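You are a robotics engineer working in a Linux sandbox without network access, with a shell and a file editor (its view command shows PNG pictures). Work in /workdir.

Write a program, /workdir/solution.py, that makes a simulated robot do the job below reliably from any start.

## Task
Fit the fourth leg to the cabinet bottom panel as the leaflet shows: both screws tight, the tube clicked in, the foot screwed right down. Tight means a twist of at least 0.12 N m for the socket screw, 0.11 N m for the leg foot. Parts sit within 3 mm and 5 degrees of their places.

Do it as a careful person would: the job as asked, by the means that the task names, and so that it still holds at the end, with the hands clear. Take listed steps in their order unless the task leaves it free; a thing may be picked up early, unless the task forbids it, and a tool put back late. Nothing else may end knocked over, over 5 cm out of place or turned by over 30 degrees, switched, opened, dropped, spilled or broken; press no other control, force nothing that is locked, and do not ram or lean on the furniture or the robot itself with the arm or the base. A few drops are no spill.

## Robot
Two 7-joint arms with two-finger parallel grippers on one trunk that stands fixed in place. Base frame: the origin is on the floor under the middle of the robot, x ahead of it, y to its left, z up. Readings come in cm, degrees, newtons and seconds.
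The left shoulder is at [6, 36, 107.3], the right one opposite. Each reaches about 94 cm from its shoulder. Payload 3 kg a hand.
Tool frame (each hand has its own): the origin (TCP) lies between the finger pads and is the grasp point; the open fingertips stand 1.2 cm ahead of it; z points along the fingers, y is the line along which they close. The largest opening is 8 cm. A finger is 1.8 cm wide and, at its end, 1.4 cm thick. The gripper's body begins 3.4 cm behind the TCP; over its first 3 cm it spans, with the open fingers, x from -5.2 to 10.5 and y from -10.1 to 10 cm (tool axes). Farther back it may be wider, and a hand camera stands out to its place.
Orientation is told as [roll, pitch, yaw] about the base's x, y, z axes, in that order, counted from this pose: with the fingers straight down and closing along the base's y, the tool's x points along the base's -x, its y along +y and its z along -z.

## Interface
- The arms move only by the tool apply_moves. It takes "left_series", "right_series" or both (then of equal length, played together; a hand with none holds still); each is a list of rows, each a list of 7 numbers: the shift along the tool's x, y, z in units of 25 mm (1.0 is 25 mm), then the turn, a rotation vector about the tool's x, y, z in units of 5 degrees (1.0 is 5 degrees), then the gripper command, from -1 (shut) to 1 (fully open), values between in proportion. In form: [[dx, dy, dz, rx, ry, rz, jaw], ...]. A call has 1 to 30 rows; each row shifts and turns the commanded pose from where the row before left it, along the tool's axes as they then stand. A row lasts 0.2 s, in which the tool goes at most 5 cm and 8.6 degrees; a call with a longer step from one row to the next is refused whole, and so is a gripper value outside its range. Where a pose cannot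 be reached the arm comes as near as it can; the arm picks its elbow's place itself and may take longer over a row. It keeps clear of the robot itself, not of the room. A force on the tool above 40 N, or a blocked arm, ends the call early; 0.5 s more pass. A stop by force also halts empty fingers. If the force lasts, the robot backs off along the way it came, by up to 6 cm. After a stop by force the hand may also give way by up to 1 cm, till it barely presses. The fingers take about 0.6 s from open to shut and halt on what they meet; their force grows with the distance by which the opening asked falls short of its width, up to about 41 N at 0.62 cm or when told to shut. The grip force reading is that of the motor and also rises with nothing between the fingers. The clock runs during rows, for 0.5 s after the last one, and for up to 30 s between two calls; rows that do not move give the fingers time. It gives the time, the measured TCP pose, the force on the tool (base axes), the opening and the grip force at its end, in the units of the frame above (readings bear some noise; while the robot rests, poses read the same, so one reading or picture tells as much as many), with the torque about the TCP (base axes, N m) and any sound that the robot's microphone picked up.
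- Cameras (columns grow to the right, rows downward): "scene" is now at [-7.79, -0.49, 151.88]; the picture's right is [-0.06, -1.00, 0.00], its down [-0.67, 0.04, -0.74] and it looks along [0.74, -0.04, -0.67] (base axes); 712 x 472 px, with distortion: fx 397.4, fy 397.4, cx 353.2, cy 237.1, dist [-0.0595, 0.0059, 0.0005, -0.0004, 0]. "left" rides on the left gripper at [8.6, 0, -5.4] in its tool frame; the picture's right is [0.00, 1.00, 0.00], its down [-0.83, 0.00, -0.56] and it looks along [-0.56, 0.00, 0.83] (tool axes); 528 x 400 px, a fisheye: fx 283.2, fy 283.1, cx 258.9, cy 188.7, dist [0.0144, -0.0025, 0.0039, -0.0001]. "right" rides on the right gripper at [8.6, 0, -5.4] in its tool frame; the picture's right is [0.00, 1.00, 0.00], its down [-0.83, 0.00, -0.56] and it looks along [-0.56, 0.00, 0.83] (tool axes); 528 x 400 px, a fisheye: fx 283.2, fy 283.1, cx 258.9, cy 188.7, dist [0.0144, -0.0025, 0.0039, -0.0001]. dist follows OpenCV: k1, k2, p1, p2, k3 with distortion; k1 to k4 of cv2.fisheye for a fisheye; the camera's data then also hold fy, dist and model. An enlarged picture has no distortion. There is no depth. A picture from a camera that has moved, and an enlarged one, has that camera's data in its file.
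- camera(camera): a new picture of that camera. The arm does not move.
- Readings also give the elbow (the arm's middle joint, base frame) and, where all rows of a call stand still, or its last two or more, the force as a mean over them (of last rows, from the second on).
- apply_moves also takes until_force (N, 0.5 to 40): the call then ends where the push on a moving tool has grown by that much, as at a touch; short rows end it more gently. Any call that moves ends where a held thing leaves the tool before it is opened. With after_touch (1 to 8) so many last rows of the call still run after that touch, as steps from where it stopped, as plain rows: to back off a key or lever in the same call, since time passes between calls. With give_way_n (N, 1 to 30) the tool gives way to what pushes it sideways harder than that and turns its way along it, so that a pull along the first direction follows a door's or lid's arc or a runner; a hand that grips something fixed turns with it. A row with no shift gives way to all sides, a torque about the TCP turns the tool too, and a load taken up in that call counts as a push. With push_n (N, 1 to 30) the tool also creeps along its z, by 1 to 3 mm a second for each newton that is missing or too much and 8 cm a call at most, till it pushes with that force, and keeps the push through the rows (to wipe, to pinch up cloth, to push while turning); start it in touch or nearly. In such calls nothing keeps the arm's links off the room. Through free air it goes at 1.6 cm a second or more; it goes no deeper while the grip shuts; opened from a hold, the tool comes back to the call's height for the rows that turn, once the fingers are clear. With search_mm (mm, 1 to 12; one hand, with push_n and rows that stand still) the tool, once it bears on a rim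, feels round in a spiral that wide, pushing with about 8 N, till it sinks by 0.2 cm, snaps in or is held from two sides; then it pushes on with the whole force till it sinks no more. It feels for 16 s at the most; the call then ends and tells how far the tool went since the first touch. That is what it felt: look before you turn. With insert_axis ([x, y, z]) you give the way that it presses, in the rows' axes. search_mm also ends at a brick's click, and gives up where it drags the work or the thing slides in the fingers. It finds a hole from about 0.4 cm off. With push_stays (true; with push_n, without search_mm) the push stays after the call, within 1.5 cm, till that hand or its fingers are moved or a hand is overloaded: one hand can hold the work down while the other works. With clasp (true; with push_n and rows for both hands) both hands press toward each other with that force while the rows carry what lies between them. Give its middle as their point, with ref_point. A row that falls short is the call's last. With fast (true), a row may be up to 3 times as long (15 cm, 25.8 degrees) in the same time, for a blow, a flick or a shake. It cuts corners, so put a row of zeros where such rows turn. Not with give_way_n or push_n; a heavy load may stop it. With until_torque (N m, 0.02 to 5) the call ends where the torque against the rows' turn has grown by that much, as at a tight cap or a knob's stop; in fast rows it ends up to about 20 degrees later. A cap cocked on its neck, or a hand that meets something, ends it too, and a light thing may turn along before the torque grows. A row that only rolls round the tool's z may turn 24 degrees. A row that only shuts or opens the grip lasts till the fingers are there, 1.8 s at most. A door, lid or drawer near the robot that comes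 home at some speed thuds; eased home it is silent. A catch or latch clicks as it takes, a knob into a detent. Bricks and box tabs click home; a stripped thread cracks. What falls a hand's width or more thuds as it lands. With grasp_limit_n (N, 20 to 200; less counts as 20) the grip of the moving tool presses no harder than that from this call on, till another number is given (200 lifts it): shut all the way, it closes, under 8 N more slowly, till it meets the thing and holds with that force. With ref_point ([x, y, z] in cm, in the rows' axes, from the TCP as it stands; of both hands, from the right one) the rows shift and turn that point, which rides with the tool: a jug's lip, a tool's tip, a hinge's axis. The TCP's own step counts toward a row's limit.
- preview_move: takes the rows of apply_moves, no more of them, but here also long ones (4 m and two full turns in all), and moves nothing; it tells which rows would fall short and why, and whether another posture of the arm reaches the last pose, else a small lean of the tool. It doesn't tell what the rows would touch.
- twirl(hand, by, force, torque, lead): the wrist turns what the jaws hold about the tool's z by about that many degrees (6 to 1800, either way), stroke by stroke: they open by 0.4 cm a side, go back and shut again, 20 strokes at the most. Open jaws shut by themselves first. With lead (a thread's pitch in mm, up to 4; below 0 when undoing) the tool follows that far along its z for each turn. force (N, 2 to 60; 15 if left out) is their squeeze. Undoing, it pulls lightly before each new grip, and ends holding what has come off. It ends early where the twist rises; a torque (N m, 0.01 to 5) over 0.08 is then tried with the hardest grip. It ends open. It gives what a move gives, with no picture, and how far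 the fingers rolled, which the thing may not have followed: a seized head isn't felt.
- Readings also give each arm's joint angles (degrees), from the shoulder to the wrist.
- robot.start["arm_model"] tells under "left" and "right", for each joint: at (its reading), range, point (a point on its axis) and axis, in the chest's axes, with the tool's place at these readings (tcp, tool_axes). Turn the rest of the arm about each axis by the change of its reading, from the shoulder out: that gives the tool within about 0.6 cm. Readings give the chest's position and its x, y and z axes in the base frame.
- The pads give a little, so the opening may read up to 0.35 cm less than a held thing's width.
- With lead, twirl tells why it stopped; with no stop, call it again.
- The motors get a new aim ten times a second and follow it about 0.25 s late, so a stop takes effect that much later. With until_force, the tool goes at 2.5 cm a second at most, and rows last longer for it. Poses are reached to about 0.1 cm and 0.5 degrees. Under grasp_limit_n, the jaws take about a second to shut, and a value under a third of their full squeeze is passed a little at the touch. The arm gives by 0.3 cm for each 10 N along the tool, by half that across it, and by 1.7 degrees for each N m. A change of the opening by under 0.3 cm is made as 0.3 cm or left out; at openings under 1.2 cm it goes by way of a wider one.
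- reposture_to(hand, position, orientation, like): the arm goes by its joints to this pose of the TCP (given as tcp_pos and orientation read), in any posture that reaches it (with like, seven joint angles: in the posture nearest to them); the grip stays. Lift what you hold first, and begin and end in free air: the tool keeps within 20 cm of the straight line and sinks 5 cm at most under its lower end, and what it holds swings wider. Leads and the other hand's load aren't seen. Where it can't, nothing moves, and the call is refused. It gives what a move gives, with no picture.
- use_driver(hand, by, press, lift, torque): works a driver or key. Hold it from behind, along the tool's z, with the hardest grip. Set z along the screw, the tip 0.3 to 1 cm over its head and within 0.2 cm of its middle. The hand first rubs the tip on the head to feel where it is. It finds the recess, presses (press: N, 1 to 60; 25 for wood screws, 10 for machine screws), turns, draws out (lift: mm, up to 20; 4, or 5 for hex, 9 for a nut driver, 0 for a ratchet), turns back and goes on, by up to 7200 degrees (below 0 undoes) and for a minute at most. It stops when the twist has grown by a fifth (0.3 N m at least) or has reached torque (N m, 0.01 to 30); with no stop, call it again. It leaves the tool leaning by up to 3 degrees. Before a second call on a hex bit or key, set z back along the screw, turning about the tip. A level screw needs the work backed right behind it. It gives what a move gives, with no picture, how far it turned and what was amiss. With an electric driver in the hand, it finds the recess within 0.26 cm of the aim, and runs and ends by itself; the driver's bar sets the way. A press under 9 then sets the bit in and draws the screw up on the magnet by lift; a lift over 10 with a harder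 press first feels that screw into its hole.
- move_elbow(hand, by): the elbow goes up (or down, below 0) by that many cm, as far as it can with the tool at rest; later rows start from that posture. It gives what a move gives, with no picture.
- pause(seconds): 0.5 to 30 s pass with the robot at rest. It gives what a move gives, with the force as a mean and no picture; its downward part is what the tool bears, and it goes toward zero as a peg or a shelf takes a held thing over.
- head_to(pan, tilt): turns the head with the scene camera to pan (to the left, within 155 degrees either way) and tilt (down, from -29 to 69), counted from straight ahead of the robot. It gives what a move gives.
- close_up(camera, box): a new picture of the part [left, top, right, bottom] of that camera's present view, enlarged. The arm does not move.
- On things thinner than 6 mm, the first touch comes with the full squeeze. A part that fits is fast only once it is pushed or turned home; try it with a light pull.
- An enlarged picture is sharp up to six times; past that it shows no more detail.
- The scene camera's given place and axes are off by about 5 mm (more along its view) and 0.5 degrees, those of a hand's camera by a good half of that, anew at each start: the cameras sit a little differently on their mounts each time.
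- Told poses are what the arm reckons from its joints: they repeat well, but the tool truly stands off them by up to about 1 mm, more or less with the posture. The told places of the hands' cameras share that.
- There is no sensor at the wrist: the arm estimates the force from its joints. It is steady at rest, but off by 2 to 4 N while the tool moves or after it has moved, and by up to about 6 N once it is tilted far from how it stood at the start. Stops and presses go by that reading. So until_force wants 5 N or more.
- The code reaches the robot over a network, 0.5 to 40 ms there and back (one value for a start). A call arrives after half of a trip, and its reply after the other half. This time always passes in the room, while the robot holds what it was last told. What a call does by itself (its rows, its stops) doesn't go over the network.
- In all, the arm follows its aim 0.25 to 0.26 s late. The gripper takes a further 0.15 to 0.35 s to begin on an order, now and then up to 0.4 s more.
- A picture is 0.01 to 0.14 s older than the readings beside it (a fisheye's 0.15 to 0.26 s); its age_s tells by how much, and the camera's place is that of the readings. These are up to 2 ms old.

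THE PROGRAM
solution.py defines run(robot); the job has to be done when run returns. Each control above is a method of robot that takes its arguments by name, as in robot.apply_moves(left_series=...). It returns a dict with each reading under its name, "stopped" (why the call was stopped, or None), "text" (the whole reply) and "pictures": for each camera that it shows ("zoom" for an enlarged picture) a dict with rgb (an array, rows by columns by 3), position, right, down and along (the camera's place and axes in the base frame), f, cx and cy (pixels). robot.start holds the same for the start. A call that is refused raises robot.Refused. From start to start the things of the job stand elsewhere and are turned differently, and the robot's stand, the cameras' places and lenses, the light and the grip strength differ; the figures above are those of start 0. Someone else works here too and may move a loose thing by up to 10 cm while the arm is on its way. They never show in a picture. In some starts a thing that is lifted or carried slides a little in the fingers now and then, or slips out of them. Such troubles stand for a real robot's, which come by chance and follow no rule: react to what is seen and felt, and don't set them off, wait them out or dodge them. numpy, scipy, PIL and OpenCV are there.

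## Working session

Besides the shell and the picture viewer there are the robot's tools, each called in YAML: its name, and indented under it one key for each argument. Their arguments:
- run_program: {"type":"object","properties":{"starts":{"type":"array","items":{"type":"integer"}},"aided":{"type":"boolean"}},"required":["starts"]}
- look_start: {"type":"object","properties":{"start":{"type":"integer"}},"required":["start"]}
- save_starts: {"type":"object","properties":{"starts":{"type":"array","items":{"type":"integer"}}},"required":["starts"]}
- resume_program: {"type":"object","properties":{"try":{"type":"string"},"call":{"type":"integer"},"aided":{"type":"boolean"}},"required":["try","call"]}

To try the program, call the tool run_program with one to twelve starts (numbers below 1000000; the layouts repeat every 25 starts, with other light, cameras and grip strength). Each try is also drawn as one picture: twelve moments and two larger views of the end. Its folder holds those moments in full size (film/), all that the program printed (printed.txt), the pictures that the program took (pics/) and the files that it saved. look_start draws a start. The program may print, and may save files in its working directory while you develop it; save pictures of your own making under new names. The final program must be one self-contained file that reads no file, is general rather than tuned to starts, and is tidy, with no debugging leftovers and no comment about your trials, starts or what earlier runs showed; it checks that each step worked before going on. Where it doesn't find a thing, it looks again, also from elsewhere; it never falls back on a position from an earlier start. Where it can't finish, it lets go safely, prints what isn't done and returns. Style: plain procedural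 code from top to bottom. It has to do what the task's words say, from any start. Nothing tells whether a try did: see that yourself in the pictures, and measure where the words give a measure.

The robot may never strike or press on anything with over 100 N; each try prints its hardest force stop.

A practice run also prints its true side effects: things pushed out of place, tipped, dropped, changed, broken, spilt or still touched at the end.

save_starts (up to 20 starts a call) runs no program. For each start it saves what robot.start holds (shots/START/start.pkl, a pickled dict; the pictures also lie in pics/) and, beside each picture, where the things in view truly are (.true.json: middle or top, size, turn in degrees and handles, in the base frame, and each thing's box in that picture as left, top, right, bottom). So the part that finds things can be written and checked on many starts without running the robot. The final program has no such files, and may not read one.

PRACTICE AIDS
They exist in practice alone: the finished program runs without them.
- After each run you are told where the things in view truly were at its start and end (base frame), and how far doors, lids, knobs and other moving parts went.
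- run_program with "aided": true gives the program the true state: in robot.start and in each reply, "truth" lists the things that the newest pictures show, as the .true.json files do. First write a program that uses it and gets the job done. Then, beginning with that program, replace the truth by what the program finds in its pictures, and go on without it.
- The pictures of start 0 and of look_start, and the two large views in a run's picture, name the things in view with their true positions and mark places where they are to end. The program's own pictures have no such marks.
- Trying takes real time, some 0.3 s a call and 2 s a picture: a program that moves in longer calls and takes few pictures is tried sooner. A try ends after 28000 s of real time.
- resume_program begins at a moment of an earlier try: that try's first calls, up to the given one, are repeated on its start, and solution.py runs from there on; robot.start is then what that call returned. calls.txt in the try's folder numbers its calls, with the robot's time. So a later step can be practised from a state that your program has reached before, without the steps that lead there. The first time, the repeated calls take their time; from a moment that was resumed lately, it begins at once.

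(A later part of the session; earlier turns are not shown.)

```bash
cd /workdir; cat src/a_shapes.py
```

```text
"""Fit the fourth levelling leg to the cabinet bottom panel.

The left hand assembles: socket, two screws, tube, foot. The right hand fetches what the
left one cannot reach. Things are found by fitting their shapes to the pictures.
Lengths are in cm and angles in degrees; a pose is a 4 x 4 matrix in the base frame.
"""
import contextlib
import functools
import heapq
import itertools

import cv2
import numpy as np
from scipy.optimize import least_squares, minimize
from scipy.spatial.transform import Rotation

# ---------------------------------------------------------------- poses

X, Y, Z = np.eye(3)
inv = np.linalg.inv
norm = np.linalg.norm


def unit(vector):
    return np.asarray(vector, float) / max(norm(vector), 1e-9)


def shift(x=0.0, y=0.0, z=0.0):
    pose = np.eye(4)
    pose[:3, 3] = x, y, z
    return pose


def turn(axis, angle=1.0):
    """Turn about the axis by the angle times the axis' length."""
    pose = np.eye(4)
    pose[:3, :3] = cv2.Rodrigues(np.radians(angle) * np.asarray(axis, float))[0]
    return pose


def turn_vector(pose):
    return np.degrees(Rotation.from_matrix(pose[:3, :3]).as_rotvec())


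def swing(source, target):
    """The smallest turn that takes one direction to another."""
    return turn(unit(np.cross(source, target)), angle_between(source, target))


def angle_between(a, b):
    return np.degrees(np.arctan2(norm(np.cross(a, b)), np.dot(a, b)))


def apply(pose, points):
    return np.asarray(points) @ pose[:3, :3].T + pose[:3, 3]


def about(point, motion):
    """The motion, taken about the given point instead of the origin."""
    return shift(*point) @ motion @ shift(*-np.asarray(point))


def heading(vector):
    return np.degrees(np.arctan2(vector[1], vector[0]))


def wrap(angle, period=360):
    return (angle + period / 2) % period - period / 2


def distance(a, b):
    return norm(a[:3, 3] - b[:3, 3])


def turn_between(a, b):
    return norm(turn_vector(inv(a) @ b))


def grid(x_range, y_range, step):
    return np.mgrid[x_range[0]:x_range[1]:step, y_range[0]:y_range[1]:step].reshape(2, -1).T


# ---------------------------------------------------------------- shapes

TABLE = 74.0
PANEL_TOP = 1.9
SEAT = shift(12.2, -8.75, PANEL_TOP)          # the free socket's place on the panel
FITTED = [(-12.2, -8.75), (-12.2, 8.75), (12.2, 8.75)]
PEG_HOLES = [(0, -1.2, 0), (0, 1.2, 0)]
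SCREW_HOLES = [(-3.3, 0, 0), (3.3, 0, 0)]
SCREW_STANDS = [(-2.5, 0, 2.2), (2.5, 0, 2.2)]  # where the screws' tips are in their block
PEG, PLATE, BOSS = 0.9, 0.5, 2.6              # heights of the socket, from the underside of its plate
TUBE_LENGTH, FOOT_HEIGHT, SCREW_LENGTH, DRIVER_LENGTH = 7.5, 4.1, 2.1, 22.0
THREAD_LENGTH = 1.8
TUBE_TOP = PLATE + TUBE_LENGTH                # heights of a fitted leg over the panel
LEG_HEIGHT = TUBE_TOP + FOOT_HEIGHT - THREAD_LENGTH


def slab(colour, length, width, bottom, top, corner=0.0, x=0.0, y=0.0):
    """A box with rounded upright edges, with points on its edges and points inside it."""
    middle = np.array([x, y, (bottom + top) / 2])
    half = np.array([length, width, top - bottom]) / 2
    rim = []
    for quarter, signs in enumerate(((1, 1), (-1, 1), (-1, -1), (1, -1))):
        for angle in np.linspace(0, np.pi / 2, 7 if corner else 1) + quarter * np.pi / 2:
            rim.append((half[:2] - corner) * signs + corner * np.array([np.cos(angle), np.sin(angle)]))
    edges = np.array([(*point, z) for point in rim for z in (-half[2], half[2])])
    steps = [np.linspace(-1, 1, int(min(2 + size / 1.5, 7))) * max(size - 0.25 - 0.3 * corner, 0) for size in half]
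    inner = np.unique(list(itertools.product(*steps)), axis=0)
    return dict(colour=colour, middle=middle, half=half, corner=corner, outline=edges + middle, inner=inner + middle)


def rod(colour, diameter, bottom, top, x=0.0, y=0.0):
    return slab(colour, diameter, diameter, bottom, top, diameter / 2, x, y)


def board(side, face, length, width, height):
    return [slab(side, length, width, 0, height), slab(face, length, width, height - 0.01, height)]


def leg(x=0.0, y=0.0, z=0.0):
    """Plate, boss, tube and foot of a fitted leg."""
    return [slab('black', 8.8, 4.8, z, z + PLATE, 0.8, x, y), rod('black', 4.1, z + PLATE, z + BOSS, x, y),
            rod('any', 3.4, z + BOSS, z + TUBE_TOP, x, y), rod('black', 5.1, z + LEG_HEIGHT - 1.2, z + LEG_HEIGHT, x, y)]


def foot(diameter):
    return [rod('black', 1.6, 0, 0.2), rod('black', 2.05, 0.2, THREAD_LENGTH), rod('black', 2.9, THREAD_LENGTH, 2.9),
            rod('black', diameter, 2.9, 3.75), rod('black', 5.0, 3.75, FOOT_HEIGHT)]


# Each thing is a list of parts, stacked along its z. The socket's origin is under its
# plate, the driver's and the screw's at the tip, the foot's at the end of its stud. The tube's
# origin is its middle, and its z points to the countersunk end, which takes the foot.
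SHAPES = {
    'panel': board('any', 'white', 37, 28, PANEL_TOP) + [part for x, y in FITTED for part in leg(x, y, PANEL_TOP)],
    'driver': [rod('any', 0.6, 0, 8), rod('any', 2.0, 8, 9), rod('black', 3.0, 9, 11),
               slab('red', 4.1, 4.1, 11.1, DRIVER_LENGTH - 0.2, 0.7)],
    'tool block': board('wood', 'lit wood', 10.5, 7, 7),
    'parts block': board('wood', 'lit wood', 22, 6, 3),
    'screw block': board('wood', 'lit wood', 10, 5, 3),
    'screwdriver': [rod('any', 0.6, -15.7, -4.7), rod('orange', 2.5, -5.3, -3.3),
                    rod('orange', 2.9, 3.1, 4.7), rod('black', 3.1, -3.3, 3.1)],
    'socket': leg()[:2],
    'foot': foot(5.16),
    'tube': [rod('grey', 3.4, -TUBE_LENGTH / 2, TUBE_LENGTH / 2)],
    'screw': [rod('steel', 0.38, 0, 0.15), rod('steel', 0.57, 0.15, 1.6),
              rod('steel', 1.05, 1.6, 1.95), rod('steel', 0.87, 1.95, SCREW_LENGTH)],
}

# From close by, the foot's outline runs over the tips of its ribs.
CLOSE_SHAPES = dict(SHAPES, foot=foot(5.26))

# The end of the driver, with its point.
BIT = [rod('any', 0.55, 0.8, 2.5), rod('any', 0.65, 2.5, 4.0)]
BIT[0]['outline'] = np.vstack([BIT[0]['outline'], (0, 0, 0)])

# The edges, as radius and depth, that show on the tube's two ends.
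COUNTERSUNK_END = [(1.7, 0), (1.28, 0), (1.175, 0.12)]
CHAMFERED_END = [(1.6, 0), (1.175, 0)]

# The ways in which each thing rests on a level top, before it is turned about the upright and shifted.
LEVEL = np.eye(4)
STANCES = {
    'panel': [LEVEL],
    'driver': [shift(z=0.6), shift(x=-14, z=2.05) @ turn(Y, 90)],
    'tool block': [LEVEL],
    'parts block': [LEVEL],
    'screw block': [LEVEL],
    'screwdriver': [shift(z=1.45) @ turn(Y, 85.7)],
    'socket': [shift(z=0.95) @ turn(Y, 12.5), shift(z=PEG)],
    'foot': [LEVEL, shift(x=-2, z=0.85) @ turn(Y, 60), shift(x=-2, z=2.5) @ turn(Y, 90),
             shift(z=FOOT_HEIGHT) @ turn(Y, 180)],
    'tube': [shift(z=1.7) @ turn(Y, 90), shift(z=TUBE_LENGTH / 2)],
    'screw': [shift(x=-1.17, z=0.24) @ turn(Y, 80), shift(z=SCREW_LENGTH) @ turn(Y, 180)],
}


def coloured(name):
    return [part for part in SHAPES[name] if part['colour'] != 'any']


def outline(parts, pose=LEVEL):
    return apply(pose, np.vstack([part['outline'] for part in parts]))


def middle(parts, pose=LEVEL):
    points = outline(parts)
    return apply(pose, (points.min(0) + points.max(0)) / 2)


def skin(parts, step=1.7):
    """Points spread over the parts' surfaces."""
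    points = []
    for part in parts:
        half, corner = part['half'], part['corner']
        box = np.array(list(itertools.product(*[np.linspace(-size, size, int(2 * size / step) + 2) for size in half])))
        box = box[np.isclose(np.abs(box), half).any(1)]
        core = np.clip(box[:, :2], corner - half[:2], half[:2] - corner)
        beyond = box[:, :2] - core
        box[:, :2] = core + beyond * corner / np.maximum(norm(beyond, axis=1, keepdims=True), corner + 1e-9)
        points.append(box + part['middle'])
    return np.vstack(points)


def gaps(points, parts, pose):
    """Each point's distance from the parts; below zero inside them."""
    local = apply(inv(pose), points)[:, None]
    corners = np.array([part['corner'] for part in parts])
    out = np.abs(local - [part['middle'] for part in parts]) - [part['half'] for part in parts]
    x, y, z = out[..., 0] + corners, out[..., 1] + corners, out[..., 2]
    side = np.hypot(np.maximum(x, 0), np.maximum(y, 0)) + np.minimum(np.maximum(x, y), 0) - corners
    return (np.hypot(np.maximum(side, 0), np.maximum(z, 0)) + np.minimum(np.maximum(side, z), 0)).min(1)
```

```bash
cd /workdir; cat src/b_vision.py
```

```text
# ---------------------------------------------------------------- pictures

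def camera_pose(picture):
    pose = shift(*picture['position'])
    pose[:3, :3] = Rotation.from_matrix(np.transpose([picture[key] for key in ('right', 'down', 'along')])).as_matrix()
    return pose


def project(view, points):
    local = (np.asarray(points) - view['pose'][:3, 3]) @ view['pose'][:3, :3]
    return local[..., :2] / np.maximum(local[..., 2:], 0.5) * view['f'] + view['centre']


def back_project(view, pixels, height):
    """The points at that height which show at the pixels."""
    flat = (np.atleast_2d(pixels) - view['centre']) / view['f']
    rays = np.c_[flat, np.ones(len(flat))] @ view['pose'][:3, :3].T
    eye = view['pose'][:3, 3]
    return eye + rays * ((height - eye[2]) / np.minimum(rays[:, 2:], -1e-3))


def in_picture(view, points, border=0):
    pixels = project(view, points)
    return np.all((pixels >= border) & (pixels < np.array(view['light'].shape[::-1]) - 1 - border), axis=-1)


def make_view(picture):
    """An enlarged picture with its camera: grey values, and logarithms of brightness and of two colour ratios."""
    rgb = cv2.GaussianBlur(picture['rgb'].astype(np.float32), (0, 0), 1.0)
    colour = np.log(rgb + 4)
    return dict(pose=camera_pose(picture), f=picture['f'], centre=np.array([picture['cx'], picture['cy']]),
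                grey=rgb.mean(2), hidden=np.zeros(rgb.shape[:2], bool),
                light=colour.mean(2), warm=colour[..., 0] - colour[..., 2], red=colour[..., 0] - colour[..., 1])


def sample(image, pixels):
    pixels = np.asarray(pixels, np.float32)
    flat = pixels.reshape(-1, pixels.shape[-2], 2)
    values = cv2.remap(np.asarray(image, np.float32), flat, None, cv2.INTER_LINEAR, borderMode=cv2.BORDER_REPLICATE)
    return values.reshape(pixels.shape[:-1])


def pixels_per_cm(view, point):
    return view['f'] / ((point - view['pose'][:3, 3]) @ view['pose'][:3, 2])


def above(values, level, softness):
    return np.clip((values - level) / softness, -1, 1)


def colour_evidence(view, panel):
    """For each colour, how much each pixel speaks for it (1) or against it (-1).

    Colours are judged against the blue table top, which takes out the light's strength and cast.
    Where the white panel, whose mask is given, fills much of the picture, the table's colour is inferred from it.
    """
    if panel.mean() > 0.4:
        ground, offsets = panel, (0.85, 0.32, 0.155)
    else:
        smooth = cv2.blur(view['warm'], (7, 7))
        lit = (view['light'] > np.median(view['light'][~panel]) - 0.7) & ~view['hidden']
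        ground, offsets = lit & (smooth < np.percentile(smooth[lit], 4) + 0.08), (0, 0, 0)
    light, warm, red = (view[key] - np.median(view[key][ground]) + offset for key, offset in zip(('light', 'warm', 'red'), offsets))
    table = np.minimum(-above(cv2.blur(warm, (3, 3)), 0.115, 0.05), above(light, -1.3, 0.2))
    plain = np.minimum(-table, np.maximum(-above(warm, 0.52, 0.1), -above(light, -1.3, 0.2)))
    tinted = above(warm, 0.58, 0.1)
    wood = np.minimum(tinted, -above(red, 0.56, 0.06))
    evidence = {
        'white': np.minimum(plain, above(light, 0.42, 0.1)),
        'grey': np.minimum.reduce([plain, -above(light, 0.5, 0.1), np.maximum(above(light, -0.45, 0.15), 0.6)]),
        'black': np.minimum(plain, -above(light, -0.15, 0.15)),
        'wood': np.minimum(wood, 0.7 - 0.3 * above(light, 0.1, 0.15)),
        'lit wood': np.minimum(wood, 0.5 + 0.5 * above(light, 0.1, 0.15)),
        'orange': np.minimum.reduce([tinted, above(red, 0.5, 0.05), -above(red, 1.0, 0.1)]),
        'red': above(red, 1.0, 0.15),
        'steel': np.minimum(-tinted, above(light, -0.3, 0.2)),
    }
    # Another thing may stand in front, so only bare table speaks fully against a colour.
    evidence = {key: np.maximum(value, -0.65 - 0.35 * table) for key, value in evidence.items()}
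    evidence.update(any=-0.3 * table, table=table)
    return {key: value * ~view['hidden'] for key, value in evidence.items()}


def paint(view, parts, pose):
    """The picture region that the parts cover, and for each of its pixels the number of the part."""
    outlines = [project(view, apply(pose, part['outline'])) for part in parts]
    size = view['light'].shape[::-1]
    low = np.clip(np.min([points.min(0) for points in outlines], 0), 0, np.subtract(size, 1)).astype(int)
    high = np.clip(np.max([points.max(0) for points in outlines], 0) + 2, low + 1, size).astype(int)
    labels = np.zeros((high - low)[::-1], np.uint8)
    eye = (view['pose'][:3, 3] - pose[:3, 3]) @ pose[:3, 2]
    for index in np.argsort([-abs(part['middle'][2] - eye) for part in parts]):
        hull = cv2.convexHull(np.round(np.clip(outlines[index] - low, -3e4, 3e4) * 16).astype(np.int32))
        cv2.fillConvexPoly(labels, hull, int(index) + 1, shift=4)
    return (slice(low[1], high[1]), slice(low[0], high[0])), labels


def agreement(view, evidence, parts, pose):
    """The evidence summed over the shape's picture, and the area that this picture has."""
    region, labels = paint(view, parts, pose)
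    total = area = 0.0
    for number, part in enumerate(parts, 1):
        mask = (labels == number).view(np.uint8)
        count = cv2.countNonZero(mask)
        total += count * cv2.mean(evidence[part['colour']][region], mask)[0]
        area += count * (part['colour'] != 'any')
    return total, max(area, 1.0)


def silhouette(view, parts, pose, margin=0):
    region, labels = paint(view, parts, pose)
    mask = np.zeros(view['light'].shape, np.uint8)
    mask[region] = labels > 0
    return cv2.dilate(mask, np.ones((2 * margin + 1,) * 2, np.uint8)) > 0


def refine(view, evidence, parts, posed, steps, tolerance=0.02, stiffness=0.0):
    """Fit the shape, whose pose is posed(values). Gives the pose and the share of it that agrees."""
    steps = np.array(steps, float)
    area = agreement(view, evidence, parts, posed(0 * steps))[1]

    def misfit(values):
        return stiffness * values @ values - agreement(view, evidence, parts, posed(values * steps))[0] / area

    values = 0 * steps
    for size in (1.0, 0.3):
        simplex = values + size * np.vstack([0 * steps, np.eye(len(steps))])
        values = minimize(misfit, values, method='Nelder-Mead', options=dict(
            initial_simplex=simplex, xatol=tolerance, fatol=1.0, maxfev=60 * len(steps))).x
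    total, area = agreement(view, evidence, parts, posed(values * steps))
    return posed(values * steps), total / area


def slid(pose):
    """The poses that a thing takes when it is shifted and turned on a level top."""
    return lambda values: shift(*values[:2]) @ about(pose[:3, 3], turn(Z, values[2])) @ pose


def refine_standing(view, evidence, name, pose):
    extent = np.ptp(outline(SHAPES[name], pose), axis=0)[:2].max()
    step = min(0.8, extent / 8)
    return refine(view, evidence, SHAPES[name], slid(pose), (step, step, 125 * step / extent), tolerance=0.05)


def search(view, evidence, name, rests):
    """Try the thing in all headings, for each stance at its spots, and refine the best tries.

    A pose that would have a small part sunk into another thing counts for less.
    """
    parts = coloured(name)
    main = max(parts, key=lambda part: len(part['inner']))
    limit = np.array(view['light'].shape[::-1]) - 1

    def votes(part, pose, spots):
        pixels = project(view, spots[:, None] + apply(pose, part['inner']))
        inside = np.all((pixels >= 0) & (pixels <= limit), axis=-1)
        pixels = np.clip(pixels, 0, limit).astype(int)
        return evidence[part['colour']][pixels[..., 1], pixels[..., 0]] * inside

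    def score(fit):
        sunk_in = name in ('socket', 'foot', 'tube') and room(apply(fit[0], thing_skin(name)), ['socket', 'foot', 'tube']) < -1
        return agreement(view, evidence, SHAPES[name], fit[0])[0] * (0.7 if sunk_in else 1)

    fits = []
    for stance, spots in rests:
        spots = spots[np.mean(votes(main, stance, spots) > 0, axis=1) > 0.15]
        tries = []
        for yaw in range(0, 360, 12) if len(spots) else ():
            pose = turn(Z, yaw) @ stance
            scores = np.hstack([votes(part, pose, spots) for part in parts]).mean(1)
            tries += [shift(*spot) @ pose for spot in spots[np.argsort(-scores)[:4]]]
        chosen = []
        for pose in sorted(tries, key=lambda pose: -agreement(view, evidence, SHAPES[name], pose)[0]):
            if len(chosen) < 4 and all(distance(pose, other) > 3 or turn_between(pose, other) > 40 for other in chosen):
                chosen.append(pose)
        fits += [refine_standing(view, evidence, name, pose) for pose in chosen]
    return max(fits, default=(None, -1.0), key=score)


def explain(view, evidence, name, pose):
    """Take the pixels that a thing accounts for out of the evidence for other things."""
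    parts = SHAPES[name][2:] if name == 'panel' else SHAPES[name]
    for colour in {part['colour'] for part in parts}:
        mask = silhouette(view, [part for part in parts if part['colour'] == colour], pose, 2)
        for key in ('any', 'wood', 'lit wood') if 'wood' in colour else ('any', 'grey', 'black', 'orange'):
            evidence[key][mask] = np.minimum(evidence[key][mask], -0.2)


def rim_points(view, parts, pose):
    """Points on the shape's visible outline, in its own frame, and the outward way at each in the picture."""
    points, normals = [], []
    for part in parts:
        pixels = project(view, apply(pose, part['outline']))
        ring = cv2.convexHull(pixels.astype(np.float32), returnPoints=False).ravel()
        for start, end in zip(ring, np.roll(ring, -1)):
            edge = pixels[end] - pixels[start]
            count = int(norm(edge) / 6 + 0.7)
            for share in (np.arange(count) + 0.5) / max(count, 1):
                points.append(part['outline'][start] * (1 - share) + part['outline'][end] * share)
                normals.append(unit([edge[1], -edge[0]]))
    if not points:
        return points, normals
    points, normals = np.array(points), np.array(normals)
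    covered = silhouette(view, parts, pose) | view['hidden']
    beside = project(view, apply(pose, points)) + 3 * normals
    visible = in_picture(view, apply(pose, points), 8) & (sample(covered, beside) < 0.5)
    return points[visible], normals[visible]


def fit_outline(view, parts, posed, spreads, reaches):
    """Fit a shape's outline to the edges of something dark on a light ground.

    The pose is posed(values), and the values are expected within their spreads. One more value is the
    width by which all edges seem to lie too far out. Gives the pose and the share of the outline that is on an edge.
    """
    spreads = np.r_[spreads, 0.03]
    values = np.zeros(len(spreads))
    scale = pixels_per_cm(view, middle(parts, posed(values)))
    for reach in reaches:
        points, normals = rim_points(view, parts, posed(values))
        if len(points) < 12:
            return posed(values), 0.0
        pixels = project(view, apply(posed(values), points))
        offsets = np.arange(-int(reach * scale) - 2, int(reach * scale) + 3)
        slopes = np.gradient(sample(view['grey'], pixels[:, None] + offsets[:, None] * normals[:, None]), axis=1)
        peaks = np.maximum(slopes - 0.7 * slopes.max(1, keepdims=True), 0)
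        peaks *= np.abs(offsets - offsets[slopes.argmax(1), None]) < 5
        edges = pixels + normals * (peaks @ offsets / (peaks.sum(1) + 1e-6))[:, None]
        strong = slopes.max(1) > max(0.25 * np.percentile(slopes.max(1), 80), 1.0)

        def misses(values):
            return np.sum((project(view, apply(posed(values), points)) - edges) * normals, axis=1)[strong] / scale + values[-1]

        def residuals(values):
            bounded = np.arctan(misses(values) / (0.15 * reach)) * 0.15 * reach
            return np.r_[bounded / (0.004 * np.sqrt(len(points))), values / spreads]

        values = least_squares(residuals, values, x_scale=spreads).x
    return posed(values), np.sum(np.abs(misses(values)) < 0.04) / len(points)


def find_tip(view, pose):
    """Lay the outline of the driver's bit on its faint edges. Gives the tip's place and the mean contrast."""
    points, normals = rim_points(view, BIT, pose)
    shifts = grid((-1.6, 1.6), (-1.6, 1.6), 0.02) * pixels_per_cm(view, pose[:3, 3])
    spots = project(view, apply(pose, points)) + shifts[:, None]
    contrast = sample(view['light'], spots + 3 * normals) - sample(view['light'], spots - 3 * normals)
    contrast = np.clip(contrast, -0.1, 0.1).mean(1)
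    return back_project(view, project(view, pose[:3, 3]) + shifts[contrast.argmax()], pose[2, 3])[0], contrast.max()


def fit_tube_end(view, end, rings):
    """Lay the tube's flanks and the rings (radius, depth) of one end on the picture's edges. Gives their mean contrast."""
    eye = apply(inv(end), view['pose'][:3, 3])
    facing = np.arctan2(eye[1], eye[0])
    points, ways = [], []
    for (radius, depth), angle in itertools.product(rings, np.radians(np.arange(0, 360, 6))):
        if not depth or np.cos(angle) < -0.3:
            points.append([radius * np.cos(facing + angle), radius * np.sin(facing + angle), -depth])
            ways.append([-np.sin(facing + angle), np.cos(facing + angle), 0])
    for side, depth in itertools.product((-1, 1), np.arange(0.3, 2.3, 0.07)):
        angle = facing + side * np.arccos(min(1.7 / norm(eye[:2]), 1))
        points.append([1.7 * np.cos(angle), 1.7 * np.sin(angle), -depth])
        ways.append(Z)
    along = project(view, apply(end, np.add(points, 0.01 * np.array(ways)))) - project(view, apply(end, points))
    normals = along[:, ::-1] * [1, -1] / norm(along, axis=1, keepdims=True)
    scale = pixels_per_cm(view, end[:3, 3])

    def contrast(images, pixels, reach):
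        light, warm = (sample(image, pixels + reach * normals) - sample(image, pixels - reach * normals) for image in images)
        return np.tanh(np.hypot(light, 2 * warm) / 0.15).mean(-1)

    def pixels(values):
        return project(view, apply(shift(*view['pose'][:3, :3] @ values[:3]) @ end @ turn([*values[3:], 0], 10), points))

    values, best = np.zeros(5), 0.0
    for reach in (0.06, 0.035, 0.02):
        images = [cv2.GaussianBlur(view[key], (0, 0), 0.6 * reach * scale) for key in ('light', 'warm')]
        if not best:
            shifts = grid((-1.3, 1.3), (-1.3, 1.3), 0.04)
            values[:2] = shifts[contrast(images, pixels(values) + scale * shifts[:, None], reach * scale).argmax()]
        simplex = values + reach * np.vstack([np.zeros(5), np.diag([1, 1, 6, 3, 3])])
        fit = minimize(lambda values: -contrast(images, pixels(values), reach * scale), values,
                       method='Nelder-Mead', options=dict(initial_simplex=simplex, xatol=0.003, fatol=1.0))
        values, best = fit.x, -fit.fun
    return best


def round_spots(view, point):
    """The middles and diameters of the round dark spots on the light, level top that the point lies on."""
    size = int(1.8 * pixels_per_cm(view, point)) | 1
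    white = cv2.morphologyEx(view['grey'], cv2.MORPH_CLOSE, np.ones((size, size), np.uint8))
    dark = (view['grey'] < 0.65 * white) & (white > 0.4 * white.max()) & ~view['hidden']
    spots = []
    for contour in cv2.findContours(dark.astype(np.uint8), cv2.RETR_LIST, cv2.CHAIN_APPROX_NONE)[0]:
        rim = back_project(view, contour[:, 0], point[2])
        moments = cv2.moments(rim[:, :2].astype(np.float32))
        diameter = 2 * np.sqrt(moments['m00'] / np.pi)
        if 0.35 < diameter < 1.35:
            centre = np.array([moments['m10'] / moments['m00'], moments['m01'] / moments['m00'], point[2]])
            if norm(rim - centre, axis=1).max() < 0.65 * diameter:
                spots.append((centre, diameter))
    return spots


def find_holes(view, expected):
    """The seat's pose and the pixels of its four holes, or None. The pose is headed like the expected one.

    The holes' pattern may show too large or too small, as the camera's distance is not exactly known.
    """
    spots = round_spots(view, expected[:3, 3])
    pegs, pilots = ([centre for centre, diameter in spots if (diameter > 0.8) == wide] for wide in (True, False))
    for pair, ends in itertools.product(itertools.permutations(pegs, 2), itertools.permutations(pilots, 2)):
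        holes = np.array(pair + ends)
        seat = shift(*holes.mean(0)) @ turn(Z, heading(ends[1] - ends[0]))
        size = norm(ends[1] - ends[0]) / np.ptp(SCREW_HOLES)
        pattern = apply(seat, size * np.array(PEG_HOLES + SCREW_HOLES))
        if turn_between(seat, expected) < 90 and abs(size - 1) < 0.25 and np.abs(pattern - holes).max() < 0.25:
            return seat, project(view, holes)
    return None


# ---------------------------------------------------------------- what is where

PLACES = {}                                   # pose of each loose thing that no hand holds
HELD = {}                                     # hand: name of the thing and its pose in the tool frame
LET_GO = {name: [] for name in SHAPES}        # for each thing, the points where it has left a hand
HOMES = {}                                    # where the things belong that have to go back
DONE = []                                     # the finished parts of the job
TROUBLES = []                                 # what has gone wrong in the present step, since the last slip
EDGES = {}                                    # the table top's near, right and left edge
BACK_EDGE = 101.0                             # the leaflet stands behind this
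SEARCH_ORDER = [['panel'], ['driver'], ['tool block'], ['parts block'], ['screw block'],
                ['socket'], ['screwdriver'], ['foot', 'tube']]
THINGS = sum(SEARCH_ORDER, [])


def seat():
    return PLACES['panel'] @ SEAT


def upright(name):
    return PLACES[name][2, 2] > 0.7


def on_table(points, margin):
    x, y = np.asarray(points)[..., 0], np.asarray(points)[..., 1]
    return ((x > EDGES['near'] + margin) & (x < BACK_EDGE)
            & (y > EDGES['right'] + margin) & (y < EDGES['left'] - margin))


def table_evidence(view):
    """Colour evidence without the floor, the walls and the leaflet."""
    panel = np.zeros_like(view['hidden'])
    if 'panel' in PLACES:
        panel = silhouette(view, SHAPES['panel'][1:2], PLACES['panel']) & ~silhouette(view, SHAPES['panel'][2:], PLACES['panel'])
    evidence = colour_evidence(view, panel & ~view['hidden'])
    rows, columns = np.indices(view['light'].shape)
    ground = back_project(view, np.c_[columns.ravel(), rows.ravel()], TABLE)
    if not EDGES:
        bare = cv2.erode(evidence['table'], np.ones((5, 5))).ravel() > 0.5
        (near, right, _), (_, left, _) = np.percentile(ground[bare], (0.1, 99.9), axis=0)
        EDGES.update(near=near, right=right, left=left)
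    outside = ~on_table(ground, -1.0).reshape(rows.shape)
    for key in ('white', 'grey', 'black', 'wood', 'lit wood', 'orange'):
        evidence[key][outside] = np.minimum(evidence[key][outside], -0.2)
    return evidence


def ground_heights(points, name):
    """For each point, the height over the table of the top that the thing would lie on there."""
    heights = np.zeros(len(points))
    for support, height in (('panel', PANEL_TOP), ('parts block', 3 * bool(LET_GO[name]))):
        if support in PLACES and support != name:
            heights[gaps(points * [1, 1, 0] + TABLE * Z, SHAPES[support][:1], PLACES[support]) <= 0.01] = height
    return heights


def possible_rests(name, near=None, radius=6.0):
    """The stances in which the thing could be, each with the spots where it could be so."""
    spots = grid((EDGES['near'], BACK_EDGE), (EDGES['right'], EDGES['left']), 1.4)
    spots = np.c_[spots, np.full(len(spots), TABLE)]
    if name == 'tool block' and 'driver' in PLACES and upright('driver'):
        near, radius = PLACES['driver'][:3, 3], 3.5
    if near is not None:
        spots = spots[norm(spots[:, :2] - near[:2], axis=1) < radius]
    grounds = spots + np.outer(ground_heights(spots, name), Z) if name in ('foot', 'tube') or LET_GO[name] else spots
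    rests = [(stance, grounds) for stance in STANCES[name]]
    if name == 'driver':
        in_block = norm(spots - PLACES['tool block'][:3, 3], axis=1) < 3 if 'tool block' in PLACES else slice(None)
        return [(STANCES[name][0], spots[in_block])] + rests[1:] * bool(LET_GO[name])
    if name == 'socket' and 'parts block' in PLACES:
        off_block = gaps(spots, SHAPES['parts block'], PLACES['parts block'])
        in_holes = [(LEVEL, spots[off_block < 1] + 3 * Z)]
        if not LET_GO[name]:
            return in_holes + [(STANCES[name][0], spots[off_block > 4])]
        if 'panel' in PLACES:
            in_holes.append((LEVEL, grounds[norm(grounds - seat()[:3, 3], axis=1) < 1.5]))
        return in_holes + rests
    return rests


def seek(view, evidence, names, least):
    """Search for things that may be taken for each other. Gives the poses that explain the picture best."""
    results = []
    for order in itertools.permutations(names):
        rest = {key: value.copy() for key, value in evidence.items()}
        found, total = {}, 0.0
        for name in order:
            pose, share = search(view, rest, name, possible_rests(name))
            if share > least:
                found[name] = pose
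                total += agreement(view, rest, SHAPES[name], pose)[0]
                explain(view, rest, name, pose)
        results.append((total, found))
    return max(results, key=lambda result: result[0])[1]


def steel_evidence(view, scale):
    """How much each pixel speaks for a loose screw.

    That is the neutral colour on the table and the blocks, the grey on the panel, and the light on the socket's plate.
    """
    evidence, light = table_evidence(view), view['light']
    steel = np.maximum.reduce([evidence[key] for key in ('white', 'grey', 'black')])
    steel[silhouette(view, SHAPES['panel'][:1], PLACES['panel'], int(0.2 * scale))] = 0
    top = silhouette(view, [slab('any', 36.5, 27.5, PANEL_TOP, PANEL_TOP)], PLACES['panel'])
    if top.any():
        shade = np.percentile(light[top], 85) - light[top]
        steel[top] = np.minimum(above(shade, 0.4, 0.1), -above(shade, 1.12, 0.1))
    plate = silhouette(view, [slab('any', 8.4, 4.4, PLATE, PLATE, 0.8)], seat())
    sheen = cv2.morphologyEx(light, cv2.MORPH_TOPHAT, np.ones((int(1.6 * scale),) * 2, np.uint8))
    steel[plate] = above(sheen[plate], 0.35, 0.1)
    for operation, size in ((cv2.MORPH_OPEN, 0.22), (cv2.MORPH_CLOSE, 0.4), (cv2.MORPH_OPEN, 0.3)):
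        steel = cv2.morphologyEx(steel, operation, cv2.getStructuringElement(cv2.MORPH_ELLIPSE, (int(size * scale) | 1,) * 2))
    return steel * ~view['hidden']


def spot_screw(view, point, least=0.0):
    """The pose of the likeliest fallen screw in a picture about the point, and a score of its likeness.

    With a least score, a screw that stands on its head is looked for too. From afar it is a mere blob, which gets that score.
    """
    scale = pixels_per_cm(view, point)
    steel = steel_evidence(view, scale)
    blobs = dict(view, grey=cv2.GaussianBlur(-50 * steel, (0, 0), 0.04 * scale))
    known = view['hidden'].copy()
    for name, pose in PLACES.items():
        rods = [part for part in SHAPES[name] if part['corner'] == part['half'][0]]
        if rods and name != 'screw':
            known |= silhouette(view, rods, pose, int(0.4 * scale))
    fits = []
    for contour in cv2.findContours((steel > 0.2).astype(np.uint8), cv2.RETR_LIST, cv2.CHAIN_APPROX_NONE)[0]:
        for height in (3, PANEL_TOP + PLATE, PANEL_TOP, 0):
            rim = back_project(view, contour[:, 0], TABLE + height + 0.4) - 0.4 * Z
            spot = rim.mean(0)
            if room(np.array([spot - 0.1 * Z]), ['screw']) < 0:
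                break
        radius = cv2.minEnclosingCircle(rim[:, :2].astype(np.float32))[1]
        whole = in_picture(view, rim + 0.4 * Z, 3).all() and sample(known, contour[:, 0]).mean() < 0.6
        axis = heading(np.linalg.svd(rim - spot, full_matrices=False)[2][0])
        stances = [turn(Z, angle) @ STANCES['screw'][0] for angle in (axis, axis + 180)] * bool(0.7 < radius < 1.9)
        if least and whole and 0.35 < radius < 1.2 and height in (0, PANEL_TOP) and on_table(spot, 1):
            if room(np.array([spot + 1.5 * Z]), ['screw']) > 1.4 and norm(spot[:2] - point[:2]) < 12:
                stances.append(STANCES['screw'][1])
                fits.append((shift(*spot) @ stances[-1], least))
        for stance in stances * bool(whole):
            pose, edged = fit_outline(blobs, SHAPES['screw'], slid(shift(*spot) @ stance), (0.3, 0.3, 15), (0.4, 0.25))
            if height == PANEL_TOP:
                pose, edged = fit_outline(view, SHAPES['screw'], slid(pose), (0.3, 0.3, 15), (0.2, 0.1))
            fits.append((pose, edged * np.divide(*agreement(view, {'steel': steel / 2 + 0.5}, SHAPES['screw'], pose))))
    return max(fits, key=lambda fit: fit[1], default=(None, 0))
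```

```bash
cd /workdir; cat src/c_motion.py
```

```text
# ---------------------------------------------------------------- moving

class Trouble(Exception):
    """A step did not go as it should."""


class Slip(Trouble):
    """The load has left the hand."""


class BlockEmpty(Trouble):
    """No screw stands in the screw block."""


DOWN = turn(Y, 180)                           # the tool with its fingers straight down
SIDE = {'left': 1, 'right': -1}
OTHER = {'left': 'right', 'right': 'left'}
SHOULDER = {hand: np.array([6, 36 * side, 107.3]) for hand, side in SIDE.items()}
FINGERTIP = 1.25                              # how far the fingertips stand ahead of the tool's origin
REACH = 71.0                                  # from the shoulder to the wrist, with the elbow still bent
HAND_BODY = [slab('any', 4.2, 20.4, -7, -3.4), slab('any', 6.4, 20.4, -11, -7), rod('any', 9.6, -24, -11),
             slab('any', 2.3, 3.6, -8, -4.5, x=-4.15), slab('any', 7.6, 3.2, -8.2, -4.9, x=7.4)]
READINGS = {}                                 # the robot and its latest readings
OPENING = {'left': 8.0, 'right': 8.0}         # the openings last asked for
CATCH = []                                    # what has been heard of the tube: a snap as it goes in, a pop as it comes out


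def command(name, **arguments):
    robot = READINGS['robot']
    try:
        reply = getattr(robot, name)(**arguments)
    except robot.Refused as refusal:
        raise Trouble(f'{name} was refused: {refusal}')
    READINGS.update(reply)
    CATCH.extend(sound for sound in reply.get('heard', '').split(', ') if sound in ('snap', 'pop'))
    return reply


def tube_clicked():
    return CATCH[-1:] == ['snap']


def tool(hand):
    pose = shift(*READINGS[f'{hand}_tcp_pos'])
    pose[:3, :3] = Rotation.from_euler('xyz', READINGS[f'{hand}_orientation'], degrees=True).as_matrix()
    return pose @ DOWN


def width(hand):
    return READINGS[f'{hand}_grip_width']


def pointing(position, yaw=0.0, lean=0.0, roll=0.0):
    """A tool pose. With a lean above zero the camera's side goes down; a roll lowers one finger."""
    return shift(*position) @ turn(Z, yaw) @ turn(X, roll) @ turn(Y, -lean) @ DOWN


def fingers(opening):
    return [slab('any', length, thick, bottom, top, y=side * (opening + thick) / 2) for side in (-1, 1)
            for length, thick, bottom, top in ((1.3, 1.45, 0.8, FINGERTIP), (1.8, 1.45, -0.7, 0.8),
                                               (2.0, 2.0, -2, -0.7), (2.2, 2.6, -3.4, -2))]


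@functools.lru_cache(None)
def hand_skin(opening):
    return skin(fingers(opening) + HAND_BODY)


@functools.lru_cache(None)
def thing_skin(name):
    return skin(SHAPES[name], 1.2)


def room(points, ignore=(), wary=0.0):
    """The least distance from the points to the things on the table.

    The screwdriver, which rolls at a touch, counts as nearer by wary.
    """
    least = min(3.0, BACK_EDGE - points[:, 0].max())
    for name, pose in PLACES.items():
        if name not in ignore:
            corners, extra = outline(SHAPES[name], pose), wary * (name == 'screwdriver')
            near = np.all((points > corners.min(0) - least - extra) & (points < corners.max(0) + least + extra), axis=1)
            if near.any():
                least = min(least, gaps(points[near], SHAPES[name], pose).min() - extra)
    return least


def clearance(hand, pose, opening, load=None, ignore=()):
    """The room that a hand and its load have at the pose. The table counts as a little farther off."""
    points = hand_skin(round(opening, 1))
    if load:
        points = np.vstack([points, apply(load[1], thing_skin(load[0]))])
    points = apply(pose, points)
    height = points[:, 2].min() - TABLE
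    return min(room(points, ignore, 0.3), 8 * height)


def stretch(hand, pose):
    """The distance from the shoulder to the wrist."""
    arm = pose[..., :3, 3] - 20.7 * pose[..., :3, 2] - SHOULDER[hand]
    along = np.sum(arm * pose[..., :3, 2], axis=-1)
    return np.hypot(along, np.sqrt(np.sum(arm * arm, axis=-1) - along ** 2) - 8.8)


def posture(hand, pose, wrist=-45.0):
    """The pose as position, twist and lean, and about the angle that the last joint has in it.

    Of the twists that give this pose, the one is taken that brings the last joint nearest to wrist.
    """
    tilt = swing(-Z, pose[:3, 2])
    twist = heading(-(inv(tilt) @ pose)[:3, 0])
    azimuth = heading(apply(pose, [0, 0, -20.7]) - SHOULDER[hand])
    sideways = turn_vector(tilt) @ turn(Z, azimuth)[:3, 0]
    joint = SIDE[hand] * (twist - azimuth + 0.9 * sideways)
    turns = round((wrist - joint) / 360)
    lean = apply(turn(Z, -twist), turn_vector(tilt))
    return np.r_[pose[:3, 3], twist + 360 * turns * SIDE[hand], lean[:2]], joint + 360 * turns


def present_posture(hand):
    return posture(hand, tool(hand), READINGS[f'{hand}_joint angles'][6])[0]


def posture_pose(values):
    return shift(*values[:3]) @ turn(Z, values[3]) @ turn([*values[4:], 0]) @ DOWN


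def effort(hand, pose):
    """A cost for poses near the arm's limits, infinite for those beyond them. After trouble, the wrist may go farther."""
    length = stretch(hand, pose)
    if length > REACH or angle_between(pose[:3, 2], -Z) > 63:
        return np.inf
    off = abs(posture(hand, pose)[1] + 45)
    return np.inf if off > 146 + 10 * repeats() else max(off - 115, 0) / 15 + 0.5 * max(length - REACH + 2.5, 0) ** 2


def wrist_strain(hand, pose):
    """A cost for poses that bring the wrist, which stands off the tool's axis toward the shoulder, near tall things."""
    behind = apply(pose, -20.7 * Z)
    arm = SHOULDER[hand] - behind
    wrist = behind + 8.8 * unit(arm - arm @ pose[:3, 2] * pose[:3, 2])
    return sum(6 * max(10 - gaps([wrist], SHAPES[name], PLACES[name])[0], 0) for name in ('panel', 'driver') if name in PLACES)


def repeats():
    """How often the latest trouble has come in the present step."""
    return TROUBLES.count(TROUBLES[-1]) if TROUBLES else 0


def strain(hand, poses, opening, load=None, ignore=(), needed=0.25):
    """A cost for poses that are hard to reach or have little room, infinite for impossible ones."""
    cost = max(effort(hand, pose) for pose in poses)
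    least = 3.0
    for pose in poses:
        if cost == np.inf or least < needed:
            break
        least = min(least, clearance(hand, pose, opening, load, ignore))
    return np.inf if least < needed else cost + 8 * max(1.6 - least, 0) ** 2 + wrist_strain(hand, poses[0])


def best_first(options, penalty):
    """Go through (cost, option) pairs in the order of cost plus penalty, which is reckoned only as needed."""
    heap = [(cost, number, False, option) for number, (cost, option) in enumerate(options) if cost < np.inf]
    heapq.heapify(heap)
    while heap:
        cost, number, rated, option = heapq.heappop(heap)
        if rated:
            yield cost, option
        elif (extra := penalty(option)) < np.inf:
            heapq.heappush(heap, (cost + extra, number, True, option))


def detour(hand, pose):
    """A small cost for the way from the hand's present pose."""
    if stretch(hand, pose) > REACH:
        return np.inf
    way = posture(hand, pose)[0] - present_posture(hand)
    return min(norm(way[:3]), 10) / 10 + norm(way[3:]) / 90


def rows_along(hand, poses):
    steps = [inv(start) @ end for start, end in zip([tool(hand)] + poses, poses)]
    return [[*map(float, step[:3, 3] / 2.5), *map(float, turn_vector(step) / 5), OPENING[hand] / 4 - 1]
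            for step in steps]


def lose(hand):
    """Note that the load has left the hand. Gives its name."""
    name, in_hand = HELD.pop(hand)
    LET_GO[name].append(middle(SHAPES[name], tool(hand) @ in_hand))
    return name


def follow(hand, rows, **options):
    """Play the rows. Gives the last reply; a stop that was not asked for is trouble."""
    for first in range(0, len(rows), 30):
        reply = command('apply_moves', **{f'{hand}_series': rows[first:first + 30]}, **options)
        stop = reply['stopped'] or ''
        if 'left the tool' in stop and hand in HELD:
            raise Slip(f'the {lose(hand)} slipped out of the {hand} hand')
        if stop and not options:
            raise Trouble(stop)
        if stop:
            break
    return reply


def move(hand, goal, step=3.0, **options):
    """Go straight to the goal. Gives True if the move was ended by a touch."""
    start = tool(hand)
    way, rotation = goal[:3, 3] - start[:3, 3], turn_vector(goal @ inv(start))
    count = int(max(norm(way) / step, norm(rotation) / 8)) + 1
    poses = [shift(*way * share) @ about(start[:3, 3], turn(rotation, share)) @ start
             for share in np.linspace(0, 1, count + 1)[1:]]
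    return bool(follow(hand, rows_along(hand, poses), **options)['stopped'])


def settle(hand, goal):
    """Go to the goal, and correct what the arm's readings show to be left."""
    for _ in range(3):
        move(hand, goal)
        if distance(tool(hand), goal) < 0.1 and turn_between(tool(hand), goal) < 0.6:
            return
    if distance(tool(hand), goal) > 0.3:
        raise Trouble(f'the {hand} hand does not reach its aim')


def touch_down(hand, depth):
    """Lower the tool by that depth at the most, till it touches. Gives its pose there."""
    goal = shift(z=-depth) @ tool(hand)
    for step in (0.3, 0.1):
        move(hand, goal, step=step, until_force=9)
    return tool(hand)


def set_opening(hand, opening, **options):
    OPENING[hand] = opening
    return follow(hand, [[0, 0, 0, 0, 0, 0, opening / 4 - 1]], **options)


def route(hand, goal, rises, aside):
    """Poses on a way to the goal that stays within reach. Over its two ends it rises by the given heights, at first aslant."""
    start, end = present_posture(hand), posture(hand, goal)[0]
    corners = [start, start + np.r_[aside, rises[0], 0, 0, 0], end + np.r_[0, 0, rises[1], 0, 0, 0], end]
    limit = max(REACH, stretch(hand, tool(hand)))
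    poses = []
    for first, last in zip(corners, corners[1:]):
        way = last - first
        count = int(np.ceil(max(norm(way[:3]) / 4.2, norm(way[3:]) / 8)))
        for values in np.linspace(first, last, count + 1)[1:]:
            pose = posture_pose(values)
            inward = unit((SHOULDER[hand] - values[:3]) * [1, 1, 0])
            poses.append(shift(*inward * 1.1 * max(stretch(hand, pose) - limit, 0)) @ pose)
    return poses or [goal]


def within_reach(hand, poses):
    every = len(poses) // 28 + 1
    chosen = poses[every - 1:-2:every] + poses[-2:]
    reply = command('preview_move', **{f'{hand}_series': rows_along(hand, chosen)})
    return f'{hand} hand would fall short' not in reply


def travel(hand, goal, then=()):
    """Go to the goal over or past everything, if the arm can go on from there to the further poses.

    Gives False, without having moved, if there is no such way.
    """
    opening, load = max(OPENING[hand], width(hand)), HELD.get(hand)
    other = OTHER[hand]
    blocking = [(fingers(width(other)) + HAND_BODY, tool(other))]
    if other in HELD:
        blocking.append((SHAPES[HELD[other][0]], tool(other) @ HELD[other][1]))

    def free(pose):
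        points = apply(pose, hand_skin(round(opening, 1)))
        return min([clearance(hand, pose, opening, load)]
                   + [gaps(points, *thing).min() for thing in blocking if distance(pose, tool(other)) < 45])

    def clear(pose, margin):
        near_ends = [least - 0.3 + 0.15 * norm((pose - end)[:2, 3]) for end, least in ends]
        return free(pose) > min(margin, *near_ends)

    ends = [(pose, free(pose)) for pose in (tool(hand), goal)]
    # A load is kept as low as may be, in case it falls.
    heights = np.array([end[2, 3] for end, _ in ends])
    sloping = [(lift, lift) for lift in ((0, 2, 4) if load else (0,))]
    level = [heights.max() + lift - heights for lift in (0, 3, 6, 10, 14, 19, 25)]
    ways = list(itertools.product((2.0, 0.7), sloping + level, [(0, 0)]))
    ways += [(0.7, level[4], aside) for aside in ((-5, 0), (5, 0), (0, -5), (0, 5))]
    previews = 0
    for margin, rises, aside in ways:
        poses = route(hand, goal, rises, aside)
        # At its ends the hand may be close about something, so the way is checked more finely there.
        by_ends = [shift(*(next_pose - end)[:3, 3] * share) @ end for share in (0.25, 0.6)
                   for (end, _), next_pose in zip(ends, (poses[0], poses[-2:][0]))]
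        if previews < 2 and all(clear(pose, margin) for pose in by_ends + poses):
            previews += 1
            if within_reach(hand, poses + list(then)):
                follow(hand, rows_along(hand, poses))
                if distance(tool(hand), goal) > 1 or turn_between(tool(hand), goal) > 3:
                    move(hand, goal)
                return True
    return False


def go(hand, goal):
    if not travel(hand, goal):
        raise Trouble(f'the {hand} hand finds no way')


def reposture(hand, pose, like):
    """Go to the pose by the joints, through free air, into the posture that is most like the given one."""
    orientation = Rotation.from_matrix((pose @ DOWN)[:3, :3]).as_euler('xyz', degrees=True)
    command('reposture_to', hand=hand, position=pose[:3, 3].tolist(), orientation=orientation.tolist(), like=like)


def park(hand):
    """Take the hand to the side, with its elbow up, out of the other arm's way and out of the head camera's view.

    A load is kept over the table.
    """
    spot = np.array([40, 55 * SIDE[hand], 104])
    if hand in HELD:
        name, in_hand = HELD[hand]
        drop = tool(hand)[2, 3] - outline(SHAPES[name], tool(hand) @ in_hand)[:, 2].min()
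        spot = np.array([EDGES['near'] + 12, np.clip(spot[1], EDGES['right'] + 12, EDGES['left'] - 12), TABLE + 17 + drop])
    if norm(tool(hand)[:3, 3] - spot) > 3:
        _, _, _, twist, *lean = present_posture(hand)
        twist = np.clip(twist * SIDE[hand], -110, 90) * SIDE[hand]
        pose = posture_pose([*spot, twist, *(lean if hand in HELD else (0, 0))])
        arrived = travel(hand, pose)
        if not arrived:
            move(hand, shift(z=max(spot[2] + 6 - tool(hand)[2, 3], 0)) @ tool(hand))
        joints = READINGS[f'{hand}_joint angles']
        crooked = max(abs(joints[2]), abs(joints[4])) > 50 or READINGS[f'{hand}_elbow'][1] * SIDE[hand] < 30
        if not arrived or crooked and hand not in HELD:
            reposture(hand, pose, [30 * SIDE[hand], -15, 0, 140, 0, 25, posture(hand, pose)[1]])
```

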